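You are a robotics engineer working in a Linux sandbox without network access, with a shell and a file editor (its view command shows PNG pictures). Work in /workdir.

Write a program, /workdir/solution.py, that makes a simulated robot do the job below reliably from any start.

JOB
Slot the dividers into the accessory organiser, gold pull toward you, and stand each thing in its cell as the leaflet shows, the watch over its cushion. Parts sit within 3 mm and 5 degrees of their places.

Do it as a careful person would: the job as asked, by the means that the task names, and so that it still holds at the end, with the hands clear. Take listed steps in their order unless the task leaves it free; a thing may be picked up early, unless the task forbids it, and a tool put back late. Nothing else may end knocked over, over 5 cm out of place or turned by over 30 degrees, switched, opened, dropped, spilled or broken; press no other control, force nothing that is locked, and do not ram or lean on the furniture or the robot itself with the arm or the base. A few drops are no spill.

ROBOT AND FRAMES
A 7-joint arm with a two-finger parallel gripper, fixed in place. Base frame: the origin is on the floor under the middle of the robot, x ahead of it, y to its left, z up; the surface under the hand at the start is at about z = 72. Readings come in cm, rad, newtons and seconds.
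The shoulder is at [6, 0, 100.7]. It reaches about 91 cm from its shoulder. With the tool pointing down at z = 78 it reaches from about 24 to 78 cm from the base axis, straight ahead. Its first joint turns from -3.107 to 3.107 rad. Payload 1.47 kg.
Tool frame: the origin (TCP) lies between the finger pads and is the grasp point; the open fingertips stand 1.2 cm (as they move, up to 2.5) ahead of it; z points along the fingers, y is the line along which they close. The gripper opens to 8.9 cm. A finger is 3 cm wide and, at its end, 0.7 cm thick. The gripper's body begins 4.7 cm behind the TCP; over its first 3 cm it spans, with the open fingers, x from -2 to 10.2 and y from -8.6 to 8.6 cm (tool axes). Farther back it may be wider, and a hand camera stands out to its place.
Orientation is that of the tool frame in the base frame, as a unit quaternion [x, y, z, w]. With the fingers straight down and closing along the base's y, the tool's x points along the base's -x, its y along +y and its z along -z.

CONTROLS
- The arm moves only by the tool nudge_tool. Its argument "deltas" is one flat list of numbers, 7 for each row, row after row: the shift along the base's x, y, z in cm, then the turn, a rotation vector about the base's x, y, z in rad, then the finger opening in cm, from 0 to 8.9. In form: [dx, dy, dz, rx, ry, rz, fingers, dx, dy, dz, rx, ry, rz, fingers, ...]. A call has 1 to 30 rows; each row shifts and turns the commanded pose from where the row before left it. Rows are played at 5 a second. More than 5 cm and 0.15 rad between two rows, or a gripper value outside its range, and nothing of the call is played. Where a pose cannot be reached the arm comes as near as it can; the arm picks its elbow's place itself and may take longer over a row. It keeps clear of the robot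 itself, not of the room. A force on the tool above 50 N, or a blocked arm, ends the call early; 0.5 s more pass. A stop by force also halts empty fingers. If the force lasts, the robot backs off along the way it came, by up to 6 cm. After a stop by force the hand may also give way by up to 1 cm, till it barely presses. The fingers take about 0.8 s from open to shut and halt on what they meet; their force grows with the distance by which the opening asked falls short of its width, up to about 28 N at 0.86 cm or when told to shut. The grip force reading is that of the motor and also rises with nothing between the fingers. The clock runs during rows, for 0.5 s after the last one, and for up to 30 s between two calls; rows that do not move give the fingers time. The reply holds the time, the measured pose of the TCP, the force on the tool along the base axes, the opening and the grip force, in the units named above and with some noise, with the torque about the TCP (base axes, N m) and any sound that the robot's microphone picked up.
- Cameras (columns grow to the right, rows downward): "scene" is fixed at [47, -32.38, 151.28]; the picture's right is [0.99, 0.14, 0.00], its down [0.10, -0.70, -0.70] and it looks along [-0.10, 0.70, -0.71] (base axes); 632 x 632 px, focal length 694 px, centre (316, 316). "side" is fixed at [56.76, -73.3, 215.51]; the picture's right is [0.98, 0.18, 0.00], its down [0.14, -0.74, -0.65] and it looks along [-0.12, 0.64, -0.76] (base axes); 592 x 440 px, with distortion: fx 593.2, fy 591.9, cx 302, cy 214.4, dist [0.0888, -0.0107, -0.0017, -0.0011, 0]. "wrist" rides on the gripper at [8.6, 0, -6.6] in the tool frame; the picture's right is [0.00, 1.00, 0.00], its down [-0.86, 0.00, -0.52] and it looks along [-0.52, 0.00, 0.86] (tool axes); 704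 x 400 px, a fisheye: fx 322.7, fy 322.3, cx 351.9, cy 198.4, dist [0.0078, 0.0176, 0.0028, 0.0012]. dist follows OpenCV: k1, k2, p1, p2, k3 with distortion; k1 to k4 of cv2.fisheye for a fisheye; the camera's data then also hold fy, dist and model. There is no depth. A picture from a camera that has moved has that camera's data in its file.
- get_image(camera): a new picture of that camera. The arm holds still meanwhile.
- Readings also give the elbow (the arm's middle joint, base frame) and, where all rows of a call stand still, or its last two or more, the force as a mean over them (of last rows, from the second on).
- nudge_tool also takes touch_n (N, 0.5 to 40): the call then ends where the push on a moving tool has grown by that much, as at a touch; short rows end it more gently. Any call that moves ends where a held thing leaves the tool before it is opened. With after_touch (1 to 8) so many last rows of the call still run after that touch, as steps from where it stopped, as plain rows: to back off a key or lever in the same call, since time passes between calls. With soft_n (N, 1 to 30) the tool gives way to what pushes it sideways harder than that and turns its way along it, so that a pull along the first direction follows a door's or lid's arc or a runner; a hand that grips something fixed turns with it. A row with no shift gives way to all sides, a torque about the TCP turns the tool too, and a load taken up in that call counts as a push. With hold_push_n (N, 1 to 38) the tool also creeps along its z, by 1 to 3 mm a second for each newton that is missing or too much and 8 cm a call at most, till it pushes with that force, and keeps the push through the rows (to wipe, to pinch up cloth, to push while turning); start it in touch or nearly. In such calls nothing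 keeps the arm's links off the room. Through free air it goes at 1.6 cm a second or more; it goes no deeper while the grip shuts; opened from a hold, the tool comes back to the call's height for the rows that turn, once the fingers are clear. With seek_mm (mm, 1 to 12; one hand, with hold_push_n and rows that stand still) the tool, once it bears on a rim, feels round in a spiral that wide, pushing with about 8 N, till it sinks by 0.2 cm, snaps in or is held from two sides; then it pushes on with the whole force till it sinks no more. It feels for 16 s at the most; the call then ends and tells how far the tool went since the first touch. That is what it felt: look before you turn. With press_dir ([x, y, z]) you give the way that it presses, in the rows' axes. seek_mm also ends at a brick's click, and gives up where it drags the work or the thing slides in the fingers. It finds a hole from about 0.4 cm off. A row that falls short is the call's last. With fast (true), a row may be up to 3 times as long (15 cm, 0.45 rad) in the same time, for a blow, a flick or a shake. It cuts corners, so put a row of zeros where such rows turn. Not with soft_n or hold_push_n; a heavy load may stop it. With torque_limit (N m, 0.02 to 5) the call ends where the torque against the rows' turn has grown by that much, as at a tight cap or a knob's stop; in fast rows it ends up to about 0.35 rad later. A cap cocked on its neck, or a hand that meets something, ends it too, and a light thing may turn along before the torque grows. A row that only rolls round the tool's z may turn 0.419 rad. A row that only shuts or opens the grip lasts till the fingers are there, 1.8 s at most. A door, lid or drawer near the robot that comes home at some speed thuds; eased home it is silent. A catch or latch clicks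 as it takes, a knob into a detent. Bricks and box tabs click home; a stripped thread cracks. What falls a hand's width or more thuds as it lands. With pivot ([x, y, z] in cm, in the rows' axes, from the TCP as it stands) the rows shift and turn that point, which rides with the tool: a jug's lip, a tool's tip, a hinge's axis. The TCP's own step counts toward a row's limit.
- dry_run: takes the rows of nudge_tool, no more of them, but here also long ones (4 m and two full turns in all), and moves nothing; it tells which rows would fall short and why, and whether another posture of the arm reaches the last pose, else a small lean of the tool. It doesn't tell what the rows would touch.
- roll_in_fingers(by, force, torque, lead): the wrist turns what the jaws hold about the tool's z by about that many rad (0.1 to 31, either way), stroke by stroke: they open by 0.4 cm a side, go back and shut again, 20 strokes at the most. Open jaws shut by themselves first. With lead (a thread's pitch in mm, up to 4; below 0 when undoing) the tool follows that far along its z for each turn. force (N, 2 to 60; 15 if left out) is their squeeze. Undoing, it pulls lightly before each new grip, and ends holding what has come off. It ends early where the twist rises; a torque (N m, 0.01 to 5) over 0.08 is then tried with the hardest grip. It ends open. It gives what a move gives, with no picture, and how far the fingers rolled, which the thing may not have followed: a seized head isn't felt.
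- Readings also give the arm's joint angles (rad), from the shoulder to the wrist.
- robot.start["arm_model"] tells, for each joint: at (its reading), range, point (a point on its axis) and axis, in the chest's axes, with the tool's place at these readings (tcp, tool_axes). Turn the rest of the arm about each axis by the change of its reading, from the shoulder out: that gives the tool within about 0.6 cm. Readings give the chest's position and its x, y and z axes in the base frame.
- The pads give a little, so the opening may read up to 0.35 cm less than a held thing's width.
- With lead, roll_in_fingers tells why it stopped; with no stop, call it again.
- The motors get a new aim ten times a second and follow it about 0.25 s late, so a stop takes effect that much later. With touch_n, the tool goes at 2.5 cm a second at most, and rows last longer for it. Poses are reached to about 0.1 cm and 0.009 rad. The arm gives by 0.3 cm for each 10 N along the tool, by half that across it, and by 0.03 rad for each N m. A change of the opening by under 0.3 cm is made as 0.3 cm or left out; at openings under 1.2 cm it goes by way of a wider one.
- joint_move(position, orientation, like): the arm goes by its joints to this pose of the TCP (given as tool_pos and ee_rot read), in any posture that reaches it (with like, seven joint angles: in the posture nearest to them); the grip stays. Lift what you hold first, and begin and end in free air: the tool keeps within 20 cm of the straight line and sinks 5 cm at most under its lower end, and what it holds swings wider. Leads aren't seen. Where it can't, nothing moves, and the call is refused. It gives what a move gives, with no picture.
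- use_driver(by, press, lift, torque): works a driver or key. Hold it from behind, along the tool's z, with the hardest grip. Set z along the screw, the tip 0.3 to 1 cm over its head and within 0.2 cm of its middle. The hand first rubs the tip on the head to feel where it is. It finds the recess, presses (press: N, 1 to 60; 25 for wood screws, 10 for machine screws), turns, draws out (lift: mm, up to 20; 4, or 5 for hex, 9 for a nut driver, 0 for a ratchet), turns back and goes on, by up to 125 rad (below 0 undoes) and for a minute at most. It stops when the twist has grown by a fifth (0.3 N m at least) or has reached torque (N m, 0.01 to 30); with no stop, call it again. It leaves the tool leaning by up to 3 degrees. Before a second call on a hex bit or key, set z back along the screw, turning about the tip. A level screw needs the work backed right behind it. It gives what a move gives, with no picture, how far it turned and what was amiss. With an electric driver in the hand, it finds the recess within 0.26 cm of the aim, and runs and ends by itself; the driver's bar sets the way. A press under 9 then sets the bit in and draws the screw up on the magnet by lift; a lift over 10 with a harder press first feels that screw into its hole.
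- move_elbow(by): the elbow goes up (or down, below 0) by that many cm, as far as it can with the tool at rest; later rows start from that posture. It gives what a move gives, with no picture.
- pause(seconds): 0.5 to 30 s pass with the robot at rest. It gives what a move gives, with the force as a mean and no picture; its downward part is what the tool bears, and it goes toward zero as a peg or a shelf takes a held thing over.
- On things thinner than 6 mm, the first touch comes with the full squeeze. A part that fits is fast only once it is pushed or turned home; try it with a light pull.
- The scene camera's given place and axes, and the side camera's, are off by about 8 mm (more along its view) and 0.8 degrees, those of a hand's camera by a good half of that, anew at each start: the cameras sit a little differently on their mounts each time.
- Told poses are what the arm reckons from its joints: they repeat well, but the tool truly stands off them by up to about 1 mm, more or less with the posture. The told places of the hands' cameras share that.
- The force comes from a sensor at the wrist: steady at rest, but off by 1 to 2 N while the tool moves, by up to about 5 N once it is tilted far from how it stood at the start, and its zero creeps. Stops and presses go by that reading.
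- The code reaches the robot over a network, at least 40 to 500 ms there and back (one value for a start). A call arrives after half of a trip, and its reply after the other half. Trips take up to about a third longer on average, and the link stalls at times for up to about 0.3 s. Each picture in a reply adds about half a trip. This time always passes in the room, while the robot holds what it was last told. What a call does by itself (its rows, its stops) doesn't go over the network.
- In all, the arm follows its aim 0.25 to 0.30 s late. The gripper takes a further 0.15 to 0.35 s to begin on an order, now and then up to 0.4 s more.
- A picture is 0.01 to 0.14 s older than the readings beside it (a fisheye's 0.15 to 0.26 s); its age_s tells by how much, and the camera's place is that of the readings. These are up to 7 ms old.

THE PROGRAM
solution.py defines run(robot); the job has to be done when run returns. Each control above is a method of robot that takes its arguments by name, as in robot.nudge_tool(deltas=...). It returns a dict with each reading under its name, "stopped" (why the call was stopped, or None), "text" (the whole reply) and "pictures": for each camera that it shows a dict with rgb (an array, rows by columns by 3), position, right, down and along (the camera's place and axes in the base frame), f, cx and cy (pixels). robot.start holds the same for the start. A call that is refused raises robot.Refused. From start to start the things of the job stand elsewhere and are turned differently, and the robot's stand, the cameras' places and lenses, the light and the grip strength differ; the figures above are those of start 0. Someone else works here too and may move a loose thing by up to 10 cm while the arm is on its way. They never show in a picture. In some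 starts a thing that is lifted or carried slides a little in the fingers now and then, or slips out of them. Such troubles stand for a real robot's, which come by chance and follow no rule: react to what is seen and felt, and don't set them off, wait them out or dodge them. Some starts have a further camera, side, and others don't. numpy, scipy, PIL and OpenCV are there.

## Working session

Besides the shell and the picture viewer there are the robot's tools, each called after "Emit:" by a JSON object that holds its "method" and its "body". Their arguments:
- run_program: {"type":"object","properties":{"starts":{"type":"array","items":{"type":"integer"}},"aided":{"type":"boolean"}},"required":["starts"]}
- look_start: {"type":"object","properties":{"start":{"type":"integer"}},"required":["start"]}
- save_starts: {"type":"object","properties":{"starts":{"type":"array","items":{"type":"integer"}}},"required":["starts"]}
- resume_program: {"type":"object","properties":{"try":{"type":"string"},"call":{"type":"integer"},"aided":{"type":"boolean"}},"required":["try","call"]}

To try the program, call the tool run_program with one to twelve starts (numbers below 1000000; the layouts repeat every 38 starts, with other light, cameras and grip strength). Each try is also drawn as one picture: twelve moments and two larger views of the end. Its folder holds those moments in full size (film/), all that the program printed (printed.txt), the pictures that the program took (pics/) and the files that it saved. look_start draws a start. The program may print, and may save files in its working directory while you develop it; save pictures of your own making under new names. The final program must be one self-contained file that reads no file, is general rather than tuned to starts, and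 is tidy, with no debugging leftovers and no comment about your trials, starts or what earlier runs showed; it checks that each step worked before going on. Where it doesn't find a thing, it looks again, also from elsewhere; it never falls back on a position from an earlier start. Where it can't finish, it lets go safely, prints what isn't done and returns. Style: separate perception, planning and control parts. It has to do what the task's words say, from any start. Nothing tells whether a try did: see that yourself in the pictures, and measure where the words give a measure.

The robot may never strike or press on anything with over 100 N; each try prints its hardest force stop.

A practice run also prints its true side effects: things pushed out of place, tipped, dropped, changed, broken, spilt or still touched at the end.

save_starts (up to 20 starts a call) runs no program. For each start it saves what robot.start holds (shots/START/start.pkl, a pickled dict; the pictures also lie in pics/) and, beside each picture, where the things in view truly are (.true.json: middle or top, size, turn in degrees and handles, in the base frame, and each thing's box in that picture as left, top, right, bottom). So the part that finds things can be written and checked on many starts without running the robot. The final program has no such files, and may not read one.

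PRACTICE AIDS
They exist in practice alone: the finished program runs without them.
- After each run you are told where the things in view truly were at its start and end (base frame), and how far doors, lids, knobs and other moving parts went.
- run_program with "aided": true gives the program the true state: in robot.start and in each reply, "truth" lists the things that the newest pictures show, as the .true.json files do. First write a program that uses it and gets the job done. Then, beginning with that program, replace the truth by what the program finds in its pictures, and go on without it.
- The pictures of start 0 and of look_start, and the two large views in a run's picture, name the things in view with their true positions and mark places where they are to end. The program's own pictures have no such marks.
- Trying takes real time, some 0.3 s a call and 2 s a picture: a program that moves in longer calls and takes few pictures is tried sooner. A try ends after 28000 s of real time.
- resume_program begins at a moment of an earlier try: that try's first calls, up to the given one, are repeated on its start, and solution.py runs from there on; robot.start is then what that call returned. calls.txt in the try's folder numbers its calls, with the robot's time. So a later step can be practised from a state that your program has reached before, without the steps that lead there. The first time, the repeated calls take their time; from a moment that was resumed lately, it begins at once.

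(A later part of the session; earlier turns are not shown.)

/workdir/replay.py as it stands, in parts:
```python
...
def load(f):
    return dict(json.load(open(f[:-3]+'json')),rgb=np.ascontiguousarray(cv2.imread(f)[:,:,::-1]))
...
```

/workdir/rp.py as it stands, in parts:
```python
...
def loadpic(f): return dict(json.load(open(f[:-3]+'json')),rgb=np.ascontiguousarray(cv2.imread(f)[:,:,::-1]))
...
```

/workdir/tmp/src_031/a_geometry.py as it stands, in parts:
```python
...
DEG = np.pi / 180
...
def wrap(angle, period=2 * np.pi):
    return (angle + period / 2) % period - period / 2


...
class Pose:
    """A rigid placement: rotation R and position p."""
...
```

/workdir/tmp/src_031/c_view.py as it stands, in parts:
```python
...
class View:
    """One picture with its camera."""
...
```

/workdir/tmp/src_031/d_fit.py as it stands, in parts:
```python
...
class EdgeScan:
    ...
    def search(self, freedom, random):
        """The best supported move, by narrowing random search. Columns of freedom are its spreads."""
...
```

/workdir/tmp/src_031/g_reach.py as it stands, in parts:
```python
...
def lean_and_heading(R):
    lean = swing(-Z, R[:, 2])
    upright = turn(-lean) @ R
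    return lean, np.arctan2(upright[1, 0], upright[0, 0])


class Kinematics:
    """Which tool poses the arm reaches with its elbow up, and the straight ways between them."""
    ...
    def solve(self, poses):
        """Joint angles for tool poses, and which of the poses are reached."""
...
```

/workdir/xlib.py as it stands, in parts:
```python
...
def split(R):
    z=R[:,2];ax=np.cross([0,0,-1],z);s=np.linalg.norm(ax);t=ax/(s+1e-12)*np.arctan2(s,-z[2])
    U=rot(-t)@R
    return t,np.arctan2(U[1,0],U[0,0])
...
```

View /workdir/tmp/ends.png

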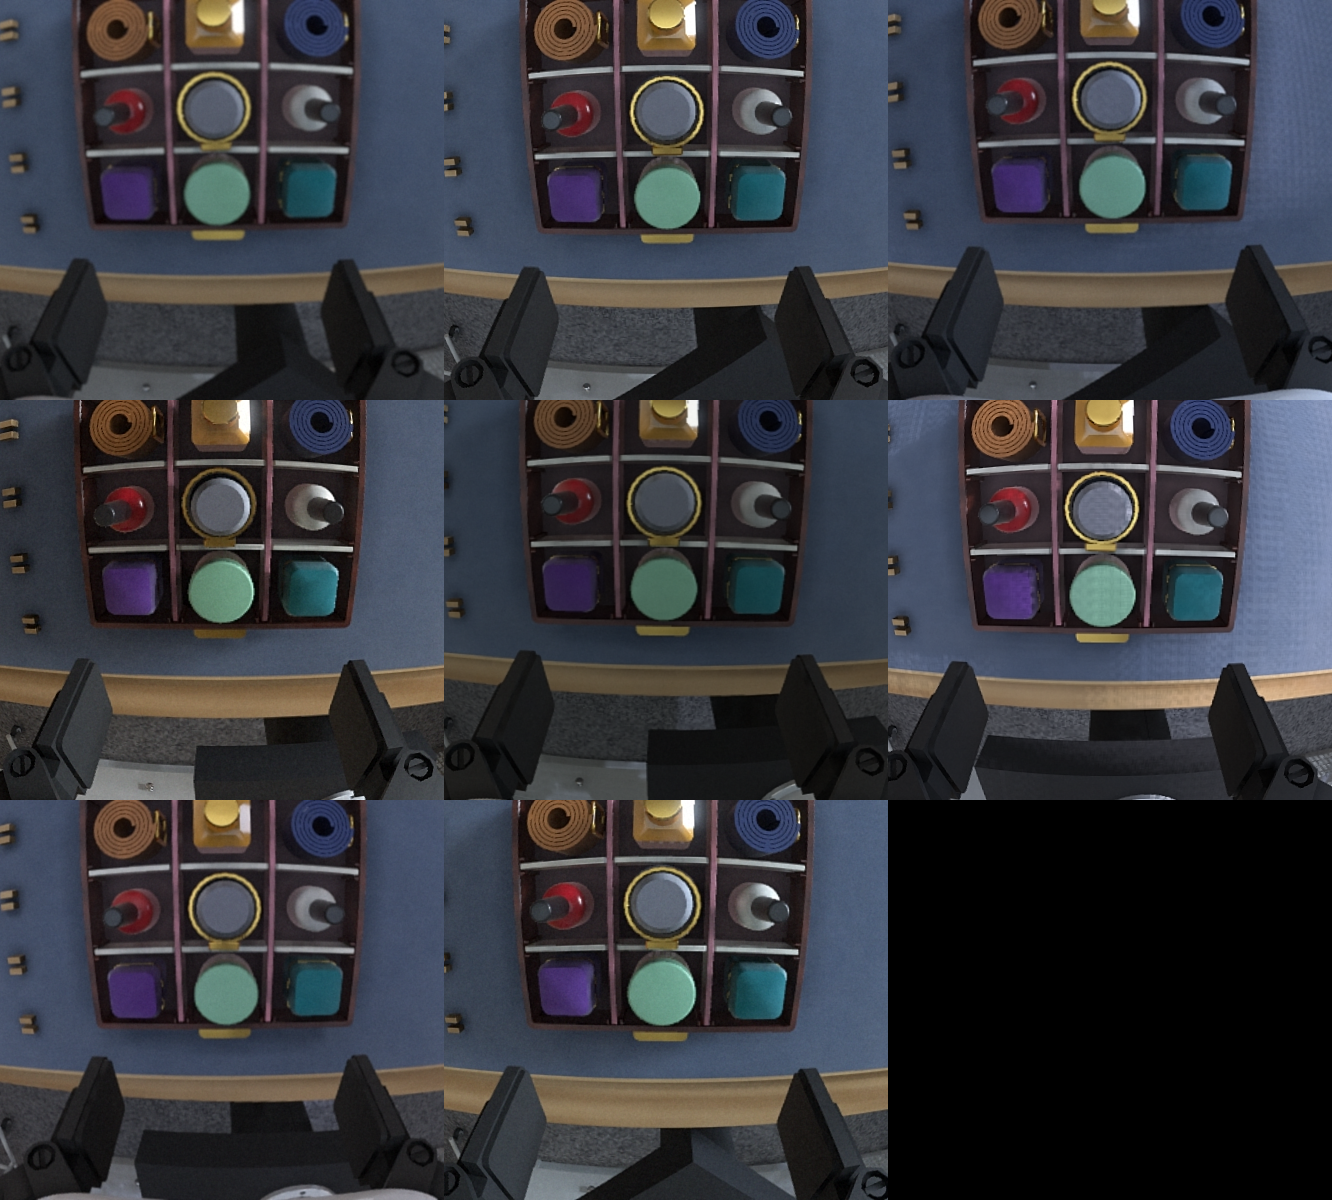

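Emit:
{"method": "run_program", "body": {"starts": [214,215,216,217,221,223,225,227]}}

```text
start 214: the program ran to its end; ended at 1108 s after 522 calls; force stops 0; side effects: none; picture: runs/032_start214/film.png
truly, at the start (base frame, cm): accessory organiser middle [42.0, 0.9, 75.0], turned -179.0 degrees; long divider middle [35.5, 33.0, 74.4], turned -90.0 degrees; short divider middle [42.0, 33.0, 74.4], turned -90.0 degrees; long divider middle [48.5, 33.0, 74.4], turned -90.0 degrees; short divider middle [55.0, 33.0, 74.4], turned -90.0 degrees; coiled tan belt middle [45.6, -45.8, 74.0], turned 13.0 degrees; amber scent bottle middle [54.5, -35.6, 76.5], turned -13.0 degrees; coiled navy belt middle [68.7, -23.3, 74.0], turned -73.0 degrees; red nail varnish middle [58.8, -10.5, 76.5], turned 145.0 degrees; watch cushion middle [34.5, -30.5, 75.9], turned 96.0 degrees; white nail varnish middle [40.6, -23.0, 76.5], turned -174.0 degrees; purple ring case middle [42.5, -30.0, 75.2], turned 84.0 degrees; green balm pot middle [41.9, -14.5, 75.2], turned 93.0 degrees; teal ring case middle [64.4, -30.2, 74.7], turned 116.0 degrees; gold bangle watch middle [31.6, -16.2, 73.8], turned -30.0 degrees
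truly, at the end (base frame, cm): accessory organiser middle [45.4, 7.0, 75.0], turned -90.0 degrees; long divider middle [49.2, 6.9, 75.7], turned -90.0 degrees; short divider middle [46.1, 10.5, 75.7], turned -180.0 degrees; long divider middle [43.0, 7.0, 75.7], turned -90.0 degrees; short divider middle [46.1, 3.4, 75.7], turned 180.0 degrees; coiled tan belt middle [52.3, 13.8, 76.2], turned -90.0 degrees; amber scent bottle middle [52.2, 6.9, 77.8], turned 90.0 degrees; coiled navy belt middle [52.3, 0.0, 76.2], turned -90.0 degrees; red nail varnish middle [46.1, 14.0, 77.8], turned 161.0 degrees; watch cushion middle [46.0, 6.9, 77.2], turned 142.0 degrees; white nail varnish middle [46.0, 0.0, 77.8], turned -143.0 degrees; purple ring case middle [39.9, 13.8, 76.5], turned 90.0 degrees; green balm pot middle [39.9, 6.9, 76.5], turned 109.0 degrees; teal ring case middle [39.9, 0.0, 76.5], turned 0.0 degrees; gold bangle watch middle [46.0, 7.0, 78.3], turned -90.0 degrees
Everything is in its place.

start 215: the program ran to its end; ended at 1056 s after 482 calls; force stops 0; side effects: none; picture: runs/032_start215/film.png
truly, at the start (base frame, cm): accessory organiser middle [29.9, 39.6, 75.0], turned -44.0 degrees; long divider middle [2.6, 51.7, 74.4], turned -44.0 degrees; short divider middle [7.2, 56.4, 74.4], turned -44.0 degrees; long divider middle [11.7, 61.0, 74.4], turned -44.0 degrees; short divider middle [16.2, 65.7, 74.4], turned -44.0 degrees; coiled tan belt middle [62.9, 7.8, 74.5], turned -156.0 degrees; amber scent bottle middle [64.1, 23.5, 76.5], turned 125.0 degrees; coiled navy belt middle [35.3, 18.2, 74.9], turned 131.0 degrees; red nail varnish middle [48.3, 14.0, 76.5], turned -64.0 degrees; watch cushion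 middle [59.0, -1.7, 75.0], turned 46.0 degrees; white nail varnish middle [54.1, -7.4, 75.6], turned -128.0 degrees; purple ring case middle [58.2, 17.5, 75.2], turned 79.0 degrees; green balm pot middle [50.1, 28.6, 75.2], turned 17.0 degrees; teal ring case middle [66.8, 36.9, 74.3], turned -32.0 degrees; gold bangle watch middle [40.4, 24.4, 73.8], turned 137.0 degrees; blue felt board middle [29.7, 39.3, 73.0], turned -44.0 degrees
truly, at the end (base frame, cm): accessory organiser middle [30.0, 39.6, 75.0], turned -44.0 degrees; long divider middle [28.3, 37.8, 75.7], turned -44.0 degrees; short divider middle [33.0, 37.6, 75.7], turned -134.0 degrees; long divider middle [32.6, 42.2, 75.7], turned 136.0 degrees; short divider middle [27.9, 42.5, 75.7], turned -134.0 degrees; coiled tan belt middle [29.7, 49.3, 76.2], turned -43.0 degrees; amber scent bottle middle [34.7, 44.4, 77.8], turned 46.0 degrees; coiled navy belt middle [39.8, 39.4, 76.2], turned -43.0 degrees; red nail varnish middle [25.4, 44.9, 77.8], turned -35.0 degrees; watch cushion middle [30.5, 40.0, 77.2], turned 92.0 degrees; white nail varnish middle [35.5, 35.2, 77.8], turned -68.0 degrees; purple ring case middle [21.0, 40.4, 76.5], turned 136.0 degrees; green balm pot middle [26.2, 35.5, 76.5], turned -13.0 degrees; teal ring case middle [31.2, 30.7, 76.5], turned -134.0 degrees; gold bangle watch middle [30.3, 40.0, 78.3], turned -44.0 degrees; blue felt board middle [29.7, 39.3, 73.0], turned -44.0 degrees
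Everything is in its place.

start 216: the program ran to its end; ended at 1026 s after 556 calls; force stops 0; side effects: none; picture: runs/032_start216/film.png
truly, at the start (base frame, cm): accessory organiser middle [47.5, 10.0, 75.0], turned 2.0 degrees; long divider middle [35.5, 33.0, 74.4], turned -90.0 degrees; short divider middle [42.0, 33.0, 74.4], turned -90.0 degrees; long divider middle [48.5, 33.0, 74.4], turned -90.0 degrees; short divider middle [55.0, 33.0, 74.4], turned -90.0 degrees; coiled tan belt middle [50.9, -31.6, 74.9], turned 149.0 degrees; amber scent bottle middle [68.7, -25.8, 75.6], turned 131.0 degrees; coiled navy belt middle [33.6, -33.4, 74.9], turned 8.0 degrees; red nail varnish middle [30.1, -10.6, 76.5], turned 103.0 degrees; watch cushion middle [41.5, -37.3, 75.9], turned -134.0 degrees; white nail varnish middle [58.9, -10.0, 76.5], turned 172.0 degrees; purple ring case middle [61.0, -17.9, 75.2], turned 180.0 degrees; green balm pot middle [41.0, -12.7, 75.2], turned 120.0 degrees; teal ring case middle [30.3, -44.9, 74.3], turned -68.0 degrees; gold bangle watch middle [33.5, -20.8, 73.8], turned 155.0 degrees; blue felt board middle [45.5, 5.0, 73.0], turned -90.0 degrees
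truly, at the end (base frame, cm): accessory organiser middle [45.6, 7.0, 75.0], turned -90.0 degrees; long divider middle [49.3, 7.1, 75.7], turned -90.0 degrees; short divider middle [46.2, 10.6, 75.7], turned 180.0 degrees; long divider middle [43.1, 7.1, 75.7], turned -90.0 degrees; short divider middle [46.2, 3.6, 75.7], turned 180.0 degrees; coiled tan belt middle [52.3, 14.0, 76.2], turned -88.0 degrees; amber scent bottle middle [52.4, 6.9, 77.8], turned -90.0 degrees; coiled navy belt middle [52.3, 0.0, 76.2], turned -89.0 degrees; red nail varnish middle [46.1, 14.1, 77.8], turned 133.0 degrees; watch cushion middle [46.2, 7.0, 77.2], turned -103.0 degrees; white nail varnish middle [46.2, 0.0, 77.8], turned -172.0 degrees; purple ring case middle [40.0, 14.1, 76.5], turned -90.0 degrees; green balm pot middle [40.0, 7.1, 76.5], turned 135.0 degrees; teal ring case middle [40.0, 0.0, 76.5], turned 90.0 degrees; gold bangle watch middle [45.9, 7.0, 78.3], turned -90.0 degrees; blue felt board middle [45.5, 5.0, 73.0], turned -90.0 degrees
Everything is in its place.

start 217: the program ran to its end; ended at 1040 s after 502 calls; force stops 0; side effects: none; picture: runs/032_start217/film.png
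truly, at the start (base frame, cm): accessory organiser middle [47.6, 11.5, 75.0], turned 12.0 degrees; long divider middle [35.5, 43.0, 74.4], turned -90.0 degrees; short divider middle [42.0, 43.0, 74.4], turned -90.0 degrees; long divider middle [48.5, 43.0, 74.4], turned -90.0 degrees; short divider middle [55.0, 43.0, 74.4], turned -90.0 degrees; coiled tan belt middle [40.5, -19.0, 74.9], turned 119.0 degrees; amber scent bottle middle [49.9, -12.1, 76.5], turned 90.0 degrees; coiled navy belt middle [63.2, -21.3, 74.6], turned 104.0 degrees; red nail varnish middle [68.2, -11.1, 75.6], turned -116.0 degrees; watch cushion middle [30.4, -31.8, 75.4], turned 171.0 degrees; white nail varnish middle [44.7, -35.2, 75.6], turned 84.0 degrees; purple ring case middle [56.9, -12.2, 75.2], turned 19.0 degrees; green balm pot middle [34.6, -9.9, 75.2], turned 84.0 degrees; teal ring case middle [54.1, -23.8, 75.2], turned 41.0 degrees; gold bangle watch middle [28.6, -18.5, 73.7], turned -109.0 degrees; blue felt board middle [45.5, 15.0, 73.0], turned -90.0 degrees
truly, at the end (base frame, cm): accessory organiser middle [45.8, 15.0, 75.0], turned -90.0 degrees; long divider middle [43.4, 15.0, 75.7], turned -90.0 degrees; short divider middle [46.5, 11.5, 75.7], turned 180.0 degrees; long divider middle [49.6, 15.0, 75.7], turned -90.0 degrees; short divider middle [46.5, 18.5, 75.7], turned 180.0 degrees; coiled tan belt middle [52.7, 21.9, 76.2], turned -88.0 degrees; amber scent bottle middle [52.5, 14.9, 77.8], turned 180.0 degrees; coiled navy belt middle [52.7, 8.0, 76.2], turned -90.0 degrees; red nail varnish middle [46.4, 22.0, 77.8], turned -102.0 degrees; watch cushion middle [46.4, 15.0, 77.2], turned -132.0 degrees; white nail varnish middle [46.4, 8.0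, 77.8], turned 128.0 degrees; purple ring case middle [40.3, 22.0, 76.5], turned 0.0 degrees; green balm pot middle [40.3, 15.1, 76.5], turned 99.0 degrees; teal ring case middle [40.3, 8.0, 76.5], turned -180.0 degrees; gold bangle watch middle [46.3, 15.0, 78.3], turned -91.0 degrees; blue felt board middle [45.5, 15.0, 73.0], turned -90.0 degrees
Everything is in its place.

start 221: the program ran to its end; ended at 1131 s after 516 calls; force stops 0; side effects: none; picture: runs/032_start221/film.png
truly, at the start (base frame, cm): accessory organiser middle [37.8, 6.4, 75.0], turned -105.0 degrees; long divider middle [35.5, 33.0, 74.4], turned -90.0 degrees; short divider middle [42.0, 33.0, 74.4], turned -90.0 degrees; long divider middle [48.5, 33.0, 74.4], turned -90.0 degrees; short divider middle [55.0, 33.0, 74.4], turned -90.0 degrees; coiled tan belt middle [71.0, -24.5, 74.0], turned -52.0 degrees; amber scent bottle middle [40.4, -13.4, 76.5], turned 52.0 degrees; coiled navy belt middle [29.3, -15.0, 74.9], turned -106.0 degrees; red nail varnish middle [44.3, -32.2, 76.5], turned -5.0 degrees; watch cushion middle [49.6, -40.2, 75.6], turned -84.0 degrees; white nail varnish middle [57.7, -22.8, 76.5], turned 117.0 degrees; purple ring case middle [38.7, -42.6, 74.3], turned 35.0 degrees; green balm pot middle [38.4, -21.6, 75.2], turned -46.0 degrees; teal ring case middle [56.6, -10.8, 75.2], turned 158.0 degrees; gold bangle watch middle [33.2, -33.0, 73.8], turned 126.0 degrees; blue felt board middle [45.5, 5.0, 73.0], turned -90.0 degrees
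truly, at the end (base frame, cm): accessory organiser middle [45.6, 7.1, 75.0], turned -90.0 degrees; long divider middle [43.2, 7.1, 75.7], turned -90.0 degrees; short divider middle [46.3, 3.6, 75.7], turned 180.0 degrees; long divider middle [49.4, 7.1, 75.7], turned -90.0 degrees; short divider middle [46.2, 10.6, 75.7], turned 180.0 degrees; coiled tan belt middle [52.4, 14.0, 76.2], turned -90.0 degrees; amber scent bottle middle [52.5, 7.0, 77.8], turned 180.0 degrees; coiled navy belt middle [52.4, 0.1, 76.2], turned -90.0 degrees; red nail varnish middle [46.3, 14.2, 77.8], turned 40.0 degrees; watch cushion middle [46.2, 7.0, 77.2], turned -55.0 degrees; white nail varnish middle [46.2, 0.2, 77.8], turned 146.0 degrees; purple ring case middle [40.0, 14.1, 76.5], turned 90.0 degrees; green balm pot middle [40.0, 7.1, 76.5], turned -16.0 degrees; teal ring case middle [40.0, 0.1, 76.5], turned -90.0 degrees; gold bangle watch middle [46.1, 7.1, 78.3], turned -90.0 degrees; blue felt board middle [45.5, 5.0, 73.0], turned -90.0 degrees
Everything is in its place.

start 223: the program ran to its end; ended at 1595 s after 731 calls; force stops 0; side effects: none; picture: runs/032_start223/film.png
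truly, at the start (base frame, cm): accessory organiser middle [26.2, 44.4, 75.0], turned -35.0 degrees; long divider middle [1.7, 55.5, 74.4], turned -45.0 degrees; short divider middle [6.3, 60.1, 74.4], turned -45.0 degrees; long divider middle [10.9, 64.7, 74.4], turned -45.0 degrees; short divider middle [15.5, 69.3, 74.4], turned -45.0 degrees; coiled tan belt middle [71.4, 36.2, 74.0], turned -146.0 degrees; amber scent bottle middle [42.9, 29.9, 76.5], turned -44.0 degrees; coiled navy belt middle [59.7, 15.8, 74.9], turned 107.0 degrees; red nail varnish middle [57.5, 30.1, 76.5], turned -147.0 degrees; watch cushion middle [36.1, 12.7, 75.9], turned 137.0 degrees; white nail varnish middle [42.3, 21.5, 76.5], turned 91.0 degrees; purple ring case middle [63.8, 23.5, 75.2], turned 83.0 degrees; green balm pot middle [55.8, 4.0, 74.3], turned -160.0 degrees; teal ring case middle [61.1, 40.3, 74.3], turned -156.0 degrees; gold bangle watch middle [47.3, 34.4, 73.8], turned 36.0 degrees; blue felt board middle [28.6, 42.8, 73.0], turned -45.0 degrees
truly, at the end (base frame, cm): accessory organiser middle [29.0, 43.1, 75.0], turned -45.0 degrees; long divider middle [31.6, 45.8, 75.7], turned -45.0 degrees; short divider middle [6.3, 60.1, 74.4], turned -45.0 degrees; long divider middle [36.5, 32.5, 76.7], turned -55.0 degrees; short divider middle [15.5, 69.3, 74.4], turned -45.0 degrees; coiled tan belt middle [71.4, 36.2, 74.0], turned -146.0 degrees; amber scent bottle middle [43.0, 30.0, 76.5], turned -46.0 degrees; coiled navy belt middle [59.7, 15.8, 74.9], turned 107.0 degrees; red nail varnish middle [57.5, 30.1, 76.5], turned -147.0 degrees; watch cushion middle [36.1, 12.7, 75.9], turned 137.0 degrees; white nail varnish middle [42.3, 21.5, 76.5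], turned 91.0 degrees; purple ring case middle [63.8, 23.5, 75.2], turned 83.0 degrees; green balm pot middle [55.8, 4.0, 74.3], turned -160.0 degrees; teal ring case middle [61.1, 40.3, 74.3], turned -156.0 degrees; gold bangle watch middle [47.3, 34.4, 73.8], turned 36.0 degrees; blue felt board middle [28.6, 42.8, 73.0], turned -45.0 degrees
long divider: it slipped out of the fingers
long divider: its place is out of reach
long divider: there is no way to move it
long divider: there is no way to move it
long divider: its place is out of reach
long divider: it is out of reach
long divider: it is out of reach
long divider: it is out of reach
long divider: it is out of reach
long divider: it is out of reach
long divider: it is out of reach
long divider: it is out of reach
long divider: it is out of reach
long divider: it is out of reach
long divider: it is out of reach
long divider: it is out of reach
long divider: it is out of reach
long divider: it is out of reach
long divider: it is out of reach
long divider: it is out of reach
long divider: it is out of reach
long divider: it is out of reach
long divider: it is out of reach
long divider: it is out of reach
long divider: it is out of reach
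long divider: it is out of reach
long divider: it is out of reach
long divider: it is out of reach
Not in place: long divider, long divider, short divider, short divider, tan belt, scent bottle, navy belt, red varnish, watch cushion, white varnish, purple ring case, balm pot, teal ring case, watch

start 225: the program ran to its end; ended at 1156 s after 520 calls; force stops 0; side effects: none; picture: runs/032_start225/film.png
truly, at the start (base frame, cm): accessory organiser middle [52.5, -1.4, 75.0], turned -2.0 degrees; long divider middle [35.5, 28.0, 74.4], turned -90.0 degrees; short divider middle [42.0, 28.0, 74.4], turned -90.0 degrees; long divider middle [48.5, 28.0, 74.4], turned -90.0 degrees; short divider middle [55.0, 28.0, 74.4], turned -90.0 degrees; coiled tan belt middle [33.5, -46.0, 74.5], turned -109.0 degrees; amber scent bottle middle [43.1, -24.5, 76.5], turned -108.0 degrees; coiled navy belt middle [30.2, -37.0, 74.9], turned -156.0 degrees; red nail varnish middle [34.3, -26.3, 76.5], turned 106.0 degrees; watch cushion middle [51.1, -40.4, 75.9], turned -124.0 degrees; white nail varnish middle [42.3, -37.7, 76.5], turned -156.0 degrees; purple ring case middle [50.9, -23.6, 75.2], turned 59.0 degrees; green balm pot middle [64.3, -30.7, 74.7], turned 125.0 degrees; teal ring case middle [43.5, -46.5, 74.3], turned -85.0 degrees; gold bangle watch middle [32.4, -18.9, 73.8], turned -137.0 degrees; blue felt board middle [45.5, 0.0, 73.0], turned -90.0 degrees
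truly, at the end (base frame, cm): accessory organiser middle [45.9, -0.2, 75.0], turned -90.0 degrees; long divider middle [43.4, -0.2, 75.7], turned -90.0 degrees; short divider middle [46.6, -3.8, 75.7], turned 180.0 degrees; long divider middle [49.6, -0.2, 75.7], turned -90.0 degrees; short divider middle [46.5, 3.2, 75.7], turned -180.0 degrees; coiled tan belt middle [52.7, 6.9, 76.2], turned -89.0 degrees; amber scent bottle middle [52.8, -0.4, 77.8], turned 0.0 degrees; coiled navy belt middle [52.7, -7.2, 76.2], turned -90.0 degrees; red nail varnish middle [46.5, 6.9, 77.8], turned 151.0 degrees; watch cushion middle [46.4, -0.4, 77.2], turned -79.0 degrees; white nail varnish middle [46.5, -7.2, 77.8], turned -111.0 degrees; purple ring case middle [40.3, 6.7, 76.5], turned 90.0 degrees; green balm pot middle [40.3, -0.2, 76.5], turned -112.0 degrees; teal ring case middle [40.3, -7.3, 76.5], turned -90.0 degrees; gold bangle watch middle [46.3, -0.3, 78.3], turned -90.0 degrees; blue felt board middle [45.5, 0.0, 73.0], turned -90.0 degrees
Everything is in its place.

start 227: the program ran to its end; ended at 955 s after 505 calls; force stops 0; side effects: none; picture: runs/032_start227/film.png
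truly, at the start (base frame, cm): accessory organiser middle [32.1, 35.0, 75.0], turned -38.0 degrees; long divider middle [12.0, 54.1, 74.4], turned -46.0 degrees; short divider middle [16.7, 58.6, 74.4], turned -46.0 degrees; long divider middle [21.3, 63.1, 74.4], turned -46.0 degrees; short divider middle [26.0, 67.6, 74.4], turned -46.0 degrees; coiled tan belt middle [63.5, 9.8, 74.9], turned -92.0 degrees; amber scent bottle middle [75.0, 26.7, 76.5], turned 136.0 degrees; coiled navy belt middle [45.0, 20.6, 74.9], turned 45.0 degrees; red nail varnish middle [81.6, 11.7, 75.6], turned -32.0 degrees; watch cushion middle [59.4, -3.5, 75.4], turned 178.0 degrees; white nail varnish middle [68.2, 0.5, 75.6], turned 56.0 degrees; purple ring case middle [60.6, 35.5, 75.2], turned 90.0 degrees; green balm pot middle [52.7, 15.9, 75.2], turned 139.0 degrees; teal ring case middle [67.6, 17.7, 75.2], turned -9.0 degrees; gold bangle watch middle [48.3, 9.1, 73.8], turned 44.0 degrees; blue felt board middle [38.7, 40.9, 73.0], turned -46.0 degrees
truly, at the end (base frame, cm): accessory organiser middle [38.8, 41.1, 75.0], turned -46.0 degrees; long divider middle [41.5, 43.7, 75.7], turned 134.0 degrees; short divider middle [41.7, 39.0, 75.7], turned -136.0 degrees; long divider middle [37.0, 39.4, 75.7], turned -46.0 degrees; short divider middle [36.8, 44.1, 75.7], turned -136.0 degrees; coiled tan belt middle [38.8, 50.7, 76.2], turned -45.0 degrees; amber scent bottle middle [43.7, 45.8, 77.8], turned -46.0 degrees; coiled navy belt middle [48.6, 40.9, 76.2], turned -46.0 degrees; red nail varnish middle [34.4, 46.7, 77.8], turned -2.0 degrees; watch cushion middle [39.1, 41.5, 77.2], turned -139.0 degrees; white nail varnish middle [43.9, 36.5, 77.8],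 turned 101.0 degrees; purple ring case middle [29.9, 42.3, 76.5], turned 134.0 degrees; green balm pot middle [34.7, 37.2, 76.5], turned 170.0 degrees; teal ring case middle [39.7, 32.3, 76.5], turned 134.0 degrees; gold bangle watch middle [39.1, 41.5, 78.3], turned -46.0 degrees; blue felt board middle [38.6, 40.9, 73.0], turned -46.0 degrees
Everything is in its place.
```

```bash
cd /workdir && python3 chk.py <<'E'
214 45.4 7.0 75.0 -90 49.2 6.9 75.7 -90 46.1 10.5 75.7 -180 43.0 7.0 75.7 -90 46.1 3.4 75.7 180 52.3 13.8 76.2 -90 52.2 6.9 77.8 90 52.3 0.0 76.2 -90 46.1 14.0 77.8 161 46.0 6.9 77.2 142 46.0 0.0 77.8 -143 39.9 13.8 76.5 90 39.9 6.9 76.5 109 39.9 0.0 76.5 0 46.0 7.0 78.3 -90 -90
215 30.0 39.6 75.0 -44 28.3 37.8 75.7 -44 33.0 37.6 75.7 -134 32.6 42.2 75.7 136 27.9 42.5 75.7 -134 29.7 49.3 76.2 -43 34.7 44.4 77.8 46 39.8 39.4 76.2 -43 25.4 44.9 77.8 -35 30.5 40.0 77.2 92 35.5 35.2 77.8 -68 21.0 40.4 76.5 136 26.2 35.5 76.5 -13 31.2 30.7 76.5 -134 30.3 40.0 78.3 -44 -44
216 45.6 7.0 75.0 -90 49.3 7.1 75.7 -90 46.2 10.6 75.7 180 43.1 7.1 75.7 -90 46.2 3.6 75.7 180 52.3 14.0 76.2 -88 52.4 6.9 77.8 -90 52.3 0.0 76.2 -89 46.1 14.1 77.8 133 46.2 7.0 77.2 -103 46.2 0.0 77.8 -172 40.0 14.1 76.5 -90 40.0 7.1 76.5 135 40.0 0.0 76.5 90 45.9 7.0 78.3 -90 -90
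217 45.8 15.0 75.0 -90 43.4 15.0 75.7 -90 46.5 11.5 75.7 180 49.6 15.0 75.7 -90 46.5 18.5 75.7 180 52.7 21.9 76.2 -88 52.5 14.9 77.8 180 52.7 8.0 76.2 -90 46.4 22.0 77.8 -102 46.4 15.0 77.2 -132 46.4 8.0 77.8 128 40.3 22.0 76.5 0 40.3 15.1 76.5 99 40.3 8.0 76.5 -180 46.3 15.0 78.3 -91 -90
221 45.6 7.1 75.0 -90 43.2 7.1 75.7 -90 46.3 3.6 75.7 180 49.4 7.1 75.7 -90 46.2 10.6 75.7 180 52.4 14.0 76.2 -90 52.5 7.0 77.8 180 52.4 0.1 76.2 -90 46.3 14.2 77.8 40 46.2 7.0 77.2 -55 46.2 0.2 77.8 146 40.0 14.1 76.5 90 40.0 7.1 76.5 -16 40.0 0.1 76.5 -90 46.1 7.1 78.3 -90 -90
225 45.9 -0.2 75.0 -90 43.4 -0.2 75.7 -90 46.6 -3.8 75.7 180 49.6 -0.2 75.7 -90 46.5 3.2 75.7 -180 52.7 6.9 76.2 -89 52.8 -0.4 77.8 0 52.7 -7.2 76.2 -90 46.5 6.9 77.8 151 46.4 -0.4 77.2 -79 46.5 -7.2 77.8 -111 40.3 6.7 76.5 90 40.3 -0.2 76.5 -112 40.3 -7.3 76.5 -90 46.3 -0.3 78.3 -90 -90
227 38.8 41.1 75.0 -46 41.5 43.7 75.7 134 41.7 39.0 75.7 -136 37.0 39.4 75.7 -46 36.8 44.1 75.7 -136 38.8 50.7 76.2 -45 43.7 45.8 77.8 -46 48.6 40.9 76.2 -46 34.4 46.7 77.8 -2 39.1 41.5 77.2 -139 43.9 36.5 77.8 101 29.9 42.3 76.5 134 34.7 37.2 76.5 170 39.7 32.3 76.5 134 39.1 41.5 78.3 -46 -46
E
cp solution.py tmp/solution_032.py; head -c 600 runs/032_start223/calls.txt; awk '{print $4}' runs/032_start223/calls.txt | sort | uniq -c; cat runs/032_start223/printed.txt | head -5; cat resume.py
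```

```text
214 tray-board yaw 0.0 worst purple 0.21 cm dz 0.0 yaw 0.0 ['tan 0.21', 'purple 0.21', 'watch 0.20']
215 tray-board yaw 0.0 worst navy 0.26 cm dz 0.0 yaw 1.0 ['navy 0.26']
216 tray-board yaw 0.0 worst red 0.18 cm dz 0.0 yaw 2.0 []
217 tray-board yaw 0.0 worst scent 0.18 cm dz 0.0 yaw 2.0 []
221 tray-board yaw 0.0 worst tan 0.11 cm dz 0.0 yaw 0.0 []
225 tray-board yaw 0.0 worst cushion 0.25 cm dz 0.0 yaw 1.0 ['scent 0.21', 'cushion 0.25']
227 tray-board yaw 0.0 worst white 0.23 cm dz 0.0 yaw 1.0 ['tan 0.20', 'white 0.23']
1 4.5 s nudge_tool
2 6.1 s joint_move
3 7.2 s nudge_tool
4 7.5 s get_image
5 10.8 s nudge_tool
6 10.9 s get_image
7 15.1 s nudge_tool
8 15.3 s get_image
9 19.6 s nudge_tool
10 21.1 s joint_move
11 22.3 s nudge_tool
12 22.5 s get_image
13 26.4 s nudge_tool
14 26.6 s get_image
15 29.1 s nudge_tool
16 29.3 s get_image
17 32.4 s nudge_tool
18 33.9 s joint_move
19 35.0 s nudge_tool
20 35.2 s get_image
21 37.7 s nudge_tool
22 38.0 s get_image
23 41.4 s nudge_tool
24 41.6 s get_image
25 46.9 s nudge_tool
26 48.7 s joint_move
27 49.8 s nudge_tool
28 50.0 s get_image
29 52.5 s nudge_tool
30 52.8 s get_    200 get_image
      8 joint_move
    523 nudge_tool
long divider: it slipped out of the fingers
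long divider: its place is out of reach
long divider: there is no way to move it
long divider: there is no way to move it
long divider: its place is out of reach
"""resume.py RUN N [experiment.py]: build solution.py to go on from call N of a run"""
import sys,pickle,base64,build
run,n=sys.argv[1],int(sys.argv[2])
D=pickle.load(open(f'runs/{run}/log.pkl','rb'))
e=[e for e in D['log'] if e['n']==n][0];assert e['name']!='get_image'
pics=[p for p in D['log'] if 'state' in p]
st=dict(min(pics,key=lambda p:abs(p['n']-n-0.6))['state'])
st['asked']=[x for x in D['log'] if x['n']<=n and 'deltas' in x['kw']][-1]['kw']['deltas'][-1]
st['start']={k:v for k,v in D['start'].items() if k not in('pictures','truth','text')};st['n']=n
t=build.text()+'\n'+open('dbg.py').read().replace('RESUME=None',f'RESUME={base64.b64encode(pickle.dumps(st))!r}')
if len(sys.argv)>3: t+='\n'+open(sys.argv[3]).read()
open('solution.py','w').write(t);print(e['where'],'load',st['load'] and st['load'][0])
```

View /workdir/runs/032_start223/film.png

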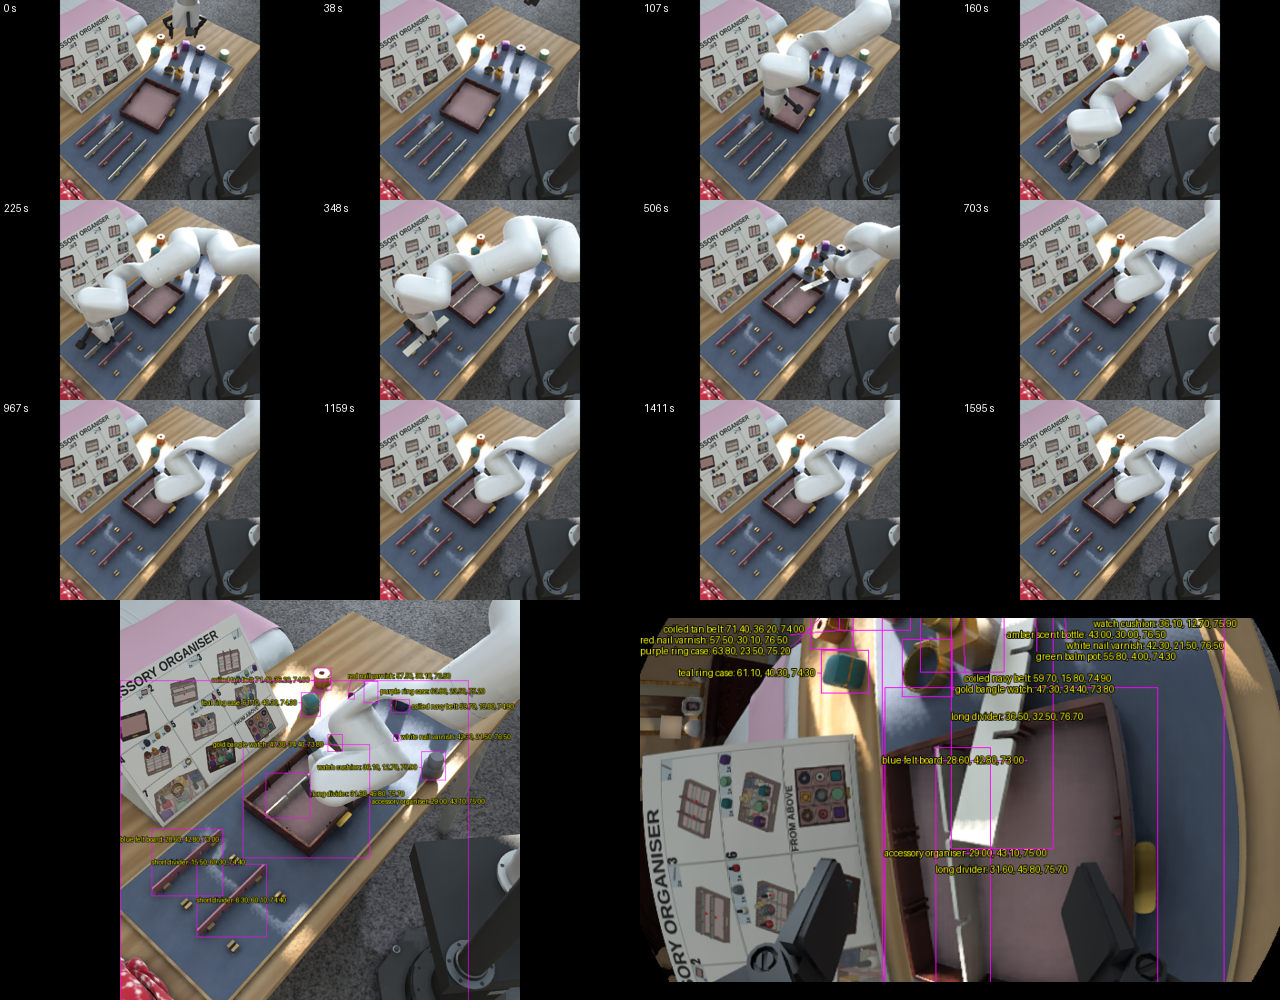

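```bash
cd /workdir && python3 - <<'E'
from rp import *
run='runs/032_start223'
calls=[l.split() for l in open(run+'/calls.txt')]
gi=[c for c in calls if c[3]=='get_image']
F=sorted(glob.glob(run+'/pics/*_wrist.png'),key=lambda f:int(os.path.basename(f).split('_')[0]))[1:]
print(len(gi),len(F))
for c,f in list(zip(gi,F))[44:112]:
    T=View(loadpic(f)).tool;l,h=lean_and_heading(T.R)
    print(c[0],c[1],os.path.basename(f)[:3],T.p.round(0),'lean',(l[:2]/DEG).round(0),'head',round(h/DEG))
print([c[0] for c in calls if c[3]=='joint_move'])
E
```

```text
200 200
143 309.5 171 [ 6. 68. 86.] lean [0. 0.] head 44
145 312.5 173 [ 2. 56. 84.] lean [ -2. -10.] head -11
147 329.7 176 [ 9. 63. 83.] lean [-0. -0.] head -46
157 351.1 187 [20. 42. 84.] lean [-0.  0.] head -90
165 369.0 196 [26. 53. 91.] lean [-0. -0.] head 45
167 371.3 198 [39. 40. 91.] lean [-0. -0.] head 45
169 373.6 200 [25. 39. 92.] lean [ 8. -8.] head 45
172 390.9 204 [12. 36. 83.] lean [ -1. -59.] head -90
198 432.8 232 [39. 28. 86.] lean [  2. -46.] head -53
201 435.3 235 [38. 28. 86.] lean [  3. -46.] head -52
204 437.8 238 [38. 28. 86.] lean [  3. -46.] head -52
207 440.5 241 [38. 28. 86.] lean [  3. -46.] head -52
210 442.9 244 [38. 28. 86.] lean [  3. -46.] head -51
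213 448.9 247 [38. 28. 86.] lean [  4. -46.] head -50
216 451.2 250 [38. 28. 86.] lean [  4. -46.] head -49
219 453.6 253 [37. 28. 86.] lean [  5. -45.] head -49
222 456.1 257 [37. 28. 86.] lean [  5. -45.] head -49
225 458.4 260 [37. 28. 86.] lean [  6. -44.] head -49
228 460.7 263 [36. 28. 86.] lean [  6. -44.] head -49
231 463.1 266 [37. 28. 86.] lean [  7. -44.] head -48
234 465.6 269 [37. 28. 86.] lean [  7. -44.] head -47
237 467.9 272 [37. 27. 86.] lean [  7. -43.] head -47
240 470.3 275 [37. 27. 86.] lean [  8. -43.] head -45
243 472.6 278 [37. 27. 86.] lean [  8. -43.] head -45
246 475.1 281 [37. 27. 86.] lean [  8. -43.] head -45
249 507.4 285 [37. 27. 86.] lean [  8. -43.] head -45
252 509.7 288 [37. 27. 86.] lean [  8. -43.] head -45
256 530.4 292 [37. 27. 86.] lean [  8. -43.] head -45
259 532.7 295 [37. 27. 86.] lean [  8. -43.] head -45
262 535.0 299 [37. 27. 86.] lean [  8. -43.] head -45
265 537.7 302 [37. 27. 86.] lean [  8. -43.] head -45
268 540.0 305 [37. 27. 86.] lean [  8. -43.] head -45
272 560.4 309 [37. 27. 86.] lean [  8. -43.] head -45
275 562.8 313 [37. 27. 86.] lean [  8. -43.] head -45
278 565.1 316 [37. 27. 86.] lean [  8. -43.] head -45
281 567.7 319 [37. 27. 86.] lean [  8. -43.] head -45
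284 570.0 322 [37. 27. 86.] lean [  8. -43.] head -45
287 584.8 325 [28. 36. 84.] lean [ -5. -53.] head -87
307 625.9 347 [28. 39. 86.] lean [ -4. -43.] head -62
310 628.9 350 [28. 39. 86.] lean [ -4. -43.] head -62
313 631.8 353 [28. 39. 86.] lean [ -4. -43.] head -62
316 635.0 356 [28. 39. 86.] lean [ -4. -43.] head -62
319 637.9 359 [28. 39. 86.] lean [ -4. -43.] head -62
325 666.3 366 [28. 39. 86.] lean [ -4. -43.] head -62
328 669.3 369 [28. 39. 86.] lean [ -4. -43.] head -62
331 672.1 372 [28. 39. 86.] lean [ -4. -43.] head -62
334 675.3 375 [28. 39. 86.] lean [ -4. -43.] head -62
337 678.1 378 [28. 39. 86.] lean [ -4. -43.] head -62
343 708.0 385 [28. 39. 86.] lean [ -4. -43.] head -62
346 710.9 388 [28. 39. 86.] lean [ -4. -43.] head -62
349 713.8 391 [28. 39. 86.] lean [ -4. -43.] head -62
352 717.0 394 [28. 39. 86.] lean [ -4. -43.] head -62
355 719.9 397 [28. 39. 86.] lean [ -4. -43.] head -62
361 749.1 404 [28. 39. 86.] lean [ -4. -43.] head -62
364 752.0 407 [28. 39. 86.] lean [ -4. -43.] head -62
367 754.8 410 [28. 39. 86.] lean [ -4. -43.] head -62
370 758.0 413 [28. 39. 86.] lean [ -4. -43.] head -62
373 760.8 416 [28. 39. 86.] lean [ -4. -43.] head -62
379 790.1 423 [28. 39. 86.] lean [ -4. -43.] head -62
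382 793.0 426 [28. 39. 86.] lean [ -4. -43.] head -62
385 795.9 429 [28. 39. 86.] lean [ -4. -43.] head -62
388 799.1 432 [28. 39. 86.] lean [ -4. -43.] head -62
391 801.9 435 [28. 39. 86.] lean [ -4. -43.] head -62
397 831.2 442 [28. 39. 86.] lean [ -4. -43.] head -62
400 834.1 445 [28. 39. 86.] lean [ -4. -43.] head -62
403 837.0 448 [28. 39. 86.] lean [ -4. -43.] head -62
406 840.2 451 [28. 39. 86.] lean [ -4. -43.] head -62
409 843.0 454 [28. 39. 86.] lean [ -4. -43.] head -62
['2', '10', '18', '26', '32', '107', '125', '135']
```

```bash
cd /workdir && sed -n '170,200p' runs/032_start223/calls.txt | tr '\n' ';'; cat > solution.py <<'E'
import numpy as np
def show(tag, r):
    print(tag, np.round(r['tool_pos'],1), np.round(r['ee_rot'],2), 'J', np.round(r['joint angles'],2), 'elbow', r['elbow'], 'stopped', r['stopped'], '|', r['text'][:260].replace('\n',' / '))
def run(robot):
    show('start', robot.start)
    print(robot.start.get('arm_model',{}).get('range'))
    w = robot.start['width']
    for tag, row in (('up', [0,0,1,0,0,0,8.9]), ('out', [1,1,0,0,0,0,8.9]), ('level', [0,0,0,0,0.1,0,8.9])):
        try:
            print('dry', tag, robot.dry_run(deltas=row*4)['text'][:400])
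        except Exception as e:
            print('refused', e)
    show('up', robot.nudge_tool(deltas=[0,0,1,0,0,0,8.9]*8))
E
```

```text
170 389.8 s nudge_tool;171 390.7 s nudge_tool;172 390.9 s get_image;173 392.6 s nudge_tool;174 395.2 s nudge_tool;175 398.8 s nudge_tool;176 400.6 s nudge_tool;177 402.5 s nudge_tool;178 404.7 s nudge_tool;179 408.9 s nudge_tool;180 409.9 s nudge_tool;181 410.9 s nudge_tool;182 412.1 s nudge_tool;183 413.1 s nudge_tool;184 414.4 s nudge_tool;185 415.3 s nudge_tool;186 416.3 s nudge_tool;187 417.3 s nudge_tool;188 418.2 s nudge_tool;189 421.9 s nudge_tool;190 423.3 s nudge_tool;191 425.6 s nudge_tool;192 426.9 s nudge_tool;193 427.9 s nudge_tool;194 428.9 s nudge_tool;195 429.8 s nudge_tool;196 431.6 s nudge_tool;197 432.6 s nudge_tool;198 432.8 s get_image;199 434.0 s nudge_tool;200 435.1 s nudge_tool;
```

Emit:
{"method": "resume_program", "body": {"try": "runs/032_start223", "call": 197}}

```text
start 223: the program ran to its end; ended at 434 s after 4 calls; force stops 0; side effects: none; picture: runs/033_start223/film.png
truly, at the start (base frame, cm): accessory organiser middle [26.2, 44.4, 75.0], turned -35.0 degrees; long divider middle [1.7, 55.5, 74.4], turned -45.0 degrees; short divider middle [6.3, 60.1, 74.4], turned -45.0 degrees; long divider middle [10.9, 64.7, 74.4], turned -45.0 degrees; short divider middle [15.5, 69.3, 74.4], turned -45.0 degrees; coiled tan belt middle [71.4, 36.2, 74.0], turned -146.0 degrees; amber scent bottle middle [42.9, 29.9, 76.5], turned -44.0 degrees; coiled navy belt middle [59.7, 15.8, 74.9], turned 107.0 degrees; red nail varnish middle [57.5, 30.1, 76.5], turned -147.0 degrees; watch cushion middle [36.1, 12.7, 75.9], turned 137.0 degrees; white nail varnish middle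 [42.3, 21.5, 76.5], turned 91.0 degrees; purple ring case middle [63.8, 23.5, 75.2], turned 83.0 degrees; green balm pot middle [55.8, 4.0, 74.3], turned -160.0 degrees; teal ring case middle [61.1, 40.3, 74.3], turned -156.0 degrees; gold bangle watch middle [47.3, 34.4, 73.8], turned 36.0 degrees; blue felt board middle [28.6, 42.8, 73.0], turned -45.0 degrees
truly, at the end (base frame, cm): accessory organiser middle [29.0, 43.1, 75.0], turned -45.0 degrees; long divider middle [31.6, 45.8, 75.7], turned -45.0 degrees; short divider middle [6.3, 60.1, 74.4], turned -45.0 degrees; long divider middle [36.2, 32.4, 76.7], turned -51.0 degrees; short divider middle [15.5, 69.3, 74.4], turned -45.0 degrees; coiled tan belt middle [71.4, 36.2, 74.0], turned -146.0 degrees; amber scent bottle middle [42.9, 29.9, 76.5], turned -44.0 degrees; coiled navy belt middle [59.7, 15.8, 74.9], turned 107.0 degrees; red nail varnish middle [57.5, 30.1, 76.5], turned -147.0 degrees; watch cushion middle [36.1, 12.7, 75.9], turned 137.0 degrees; white nail varnish middle [42.3, 21.5, 76.5], turned 91.0 degrees; purple ring case middle [63.8, 23.5, 75.2], turned 83.0 degrees; green balm pot middle [55.8, 4.0, 74.3], turned -160.0 degrees; teal ring case middle [61.1, 40.3, 74.3], turned -156.0 degrees; gold bangle watch middle [47.3, 34.4, 73.8], turned 36.0 degrees; blue felt board middle [28.6, 42.8, 73.0], turned -45.0 degrees
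start [38.6 28.3 86. ] [ 0.82 -0.41  0.35 -0.19] J [-0.06 -0.14  0.92  2.63 -1.55  0.46 -3.07] elbow [5.3, 4.21, 130.2] stopped None | time: 432.6 / tool_pos: [38.63, 28.28, 85.97] / ee_rot: [0.824, -0.407, 0.347, -0.189] / contact_force: [-0.1, 0.2, 0.0] / moment: [-0.03, 0.01, -0.03] / width: 8.88 / finger_force: 0.0 / joint angles: [-0.065, -0.143, 0.92, 2.628, -1.553, 0.461, -3.072] / elbow: [5.3, 4.21, 
[[-3.05433, 3.05433], [-2.02458, 2.05949], [-3.05433, 3.05433], [-0.05236, 3.15905], [-3.05433, 3.05433], [-1.65806, 3.10669], [-3.05433, 3.05433]]
dry up would fall short: row 1, 2, 3, 4 (row 1: joint 7 at its end (1 is at the shoulder); short by 0.7 cm and 0.0 rad; another posture of the arm reaches the last pose)
dry out would fall short: row 4 (row 4: joint 7 at its end (1 is at the shoulder); short by 0.8 cm and 0.017 rad; another posture of the arm reaches the last pose)
dry level would fall short: row 1, 2, 3, 4 (row 1: joint 7 at its end (1 is at the shoulder); short by 0.1 cm and 0.087 rad; another posture of the arm reaches the last pose)
up [38.6 28.2 86.1] [ 0.82 -0.4   0.35 -0.2 ] J [-0.06 -0.16  0.92  2.63 -1.58  0.45 -3.05] elbow [4.89, 4.2, 130.1] stopped None | time: 434.2 / tool_pos: [38.63, 28.25, 86.14] / ee_rot: [0.823, -0.403, 0.348, -0.196] / contact_force: [-0.3, 0.1, 0.2] / moment: [-0.03, 0.01, -0.03] / width: 8.88 / finger_force: 0.1 / joint angles: [-0.063, -0.155, 0.915, 2.634, -1.581, 0.447, -3.049] / elbow: [4.89, 4.2,
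```

```bash
cd /workdir && cp tmp/solution_032.py solution.py && python3 - <<'E'
from rp import *
rows=[]
for f in sorted(glob.glob('runs/01[4-9]*/log.pkl')+glob.glob('runs/02*/log.pkl')):
    D=pickle.load(open(f,'rb'));K=Kinematics(D['start'])
    L=[e for e in D['log'] if e['name']=='nudge_tool' and 'joint angles' in e['r']]
    if not L: continue
    P=[Pose(Rotation.from_quat(e['r']['ee_rot']).as_matrix(),e['r']['tool_pos']) for e in L];J=np.array([e['r']['joint angles'] for e in L])
    q,ok=K.solve(P);lean=np.array([np.arccos(-p.R[2,2]*0.99999) for p in P])/DEG
    rows.append(np.column_stack([lean,ok,J[:,6],q[:,6],J[:,2],J[:,4],J[:,5],q[:,4],q[:,5]]))
    short=[(e['n'],e['where'],re.search(r'short[^\n]*',e['r']['text']).group(0)[:70]) for e in L if (re:=__import__('re')) and 'short' in e['r']['text']]
    if short: print(f,len(short),short[:2])
A=np.vstack(rows);A=A[A[:,1]>0];d=np.abs(wrap(A[:,2]-A[:,3]))
for lo,hi in ((0,5),(5,20),(20,35),(35,50),(50,70)):
    m=(A[:,0]>=lo)&(A[:,0]<hi);print(lo,hi,m.sum(),np.percentile(d[m],(50,90,99,100)).round(2),'|J7| max',np.abs(A[m,2]).max(),(np.abs(A[m,2])>2.9).sum())
run='runs/032_start223'
for n in (187,204,232,325,347):
    T=View(loadpic(f'{run}/pics/{n:03}_wrist.png')).tool;print(n,K.solve([T]))
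E
```

```text
runs/014_start61/log.pkl 2 [(1, 'survey/look_all_over/look/travel', 'short by 1.6 cm and 0.14 rad)'), (2, 'survey/look_all_over/look/travel', 'short by 1.5 cm and 0.14 rad)')]
runs/016_start105/log.pkl 2 [(1, 'survey/look_all_over/look/travel', 'short by 0.7 cm and 0.105 rad)'), (2, 'survey/look_all_over/look/travel', 'short by 1.0 cm and 0.14 rad)')]
0 5 9967 [0.04 0.16 0.25 0.47] |J7| max 2.841 0
5 20 3118 [0.04 0.14 0.26 1.51] |J7| max 3.063 4
20 35 2460 [0.03 0.16 0.38 0.57] |J7| max 2.885 0
35 50 568 [0.06 0.31 0.73 0.8 ] |J7| max 2.522 0
50 70 185 [0.09 0.18 0.29 0.3 ] |J7| max 2.875 0
187 (array([[1.25, 0.09, 0.  , 2.32, 0.  , 0.73, 2.83]]), array([ True]))
204 (array([[ 1.92,  0.22,  0.  ,  2.42, -1.  ,  1.26, -2.06]]), array([ True]))
232 (array([[ 0.87, -0.09,  0.  ,  2.63, -1.6 ,  0.56, -3.08]]), array([False]))
325 (array([[ 1.41,  0.17,  0.  ,  2.45, -1.26,  1.  , -2.36]]), array([ True]))
347 (array([[ 1.35,  0.1 ,  0.  ,  2.37, -1.05,  0.89, -3.06]]), array([False]))
```

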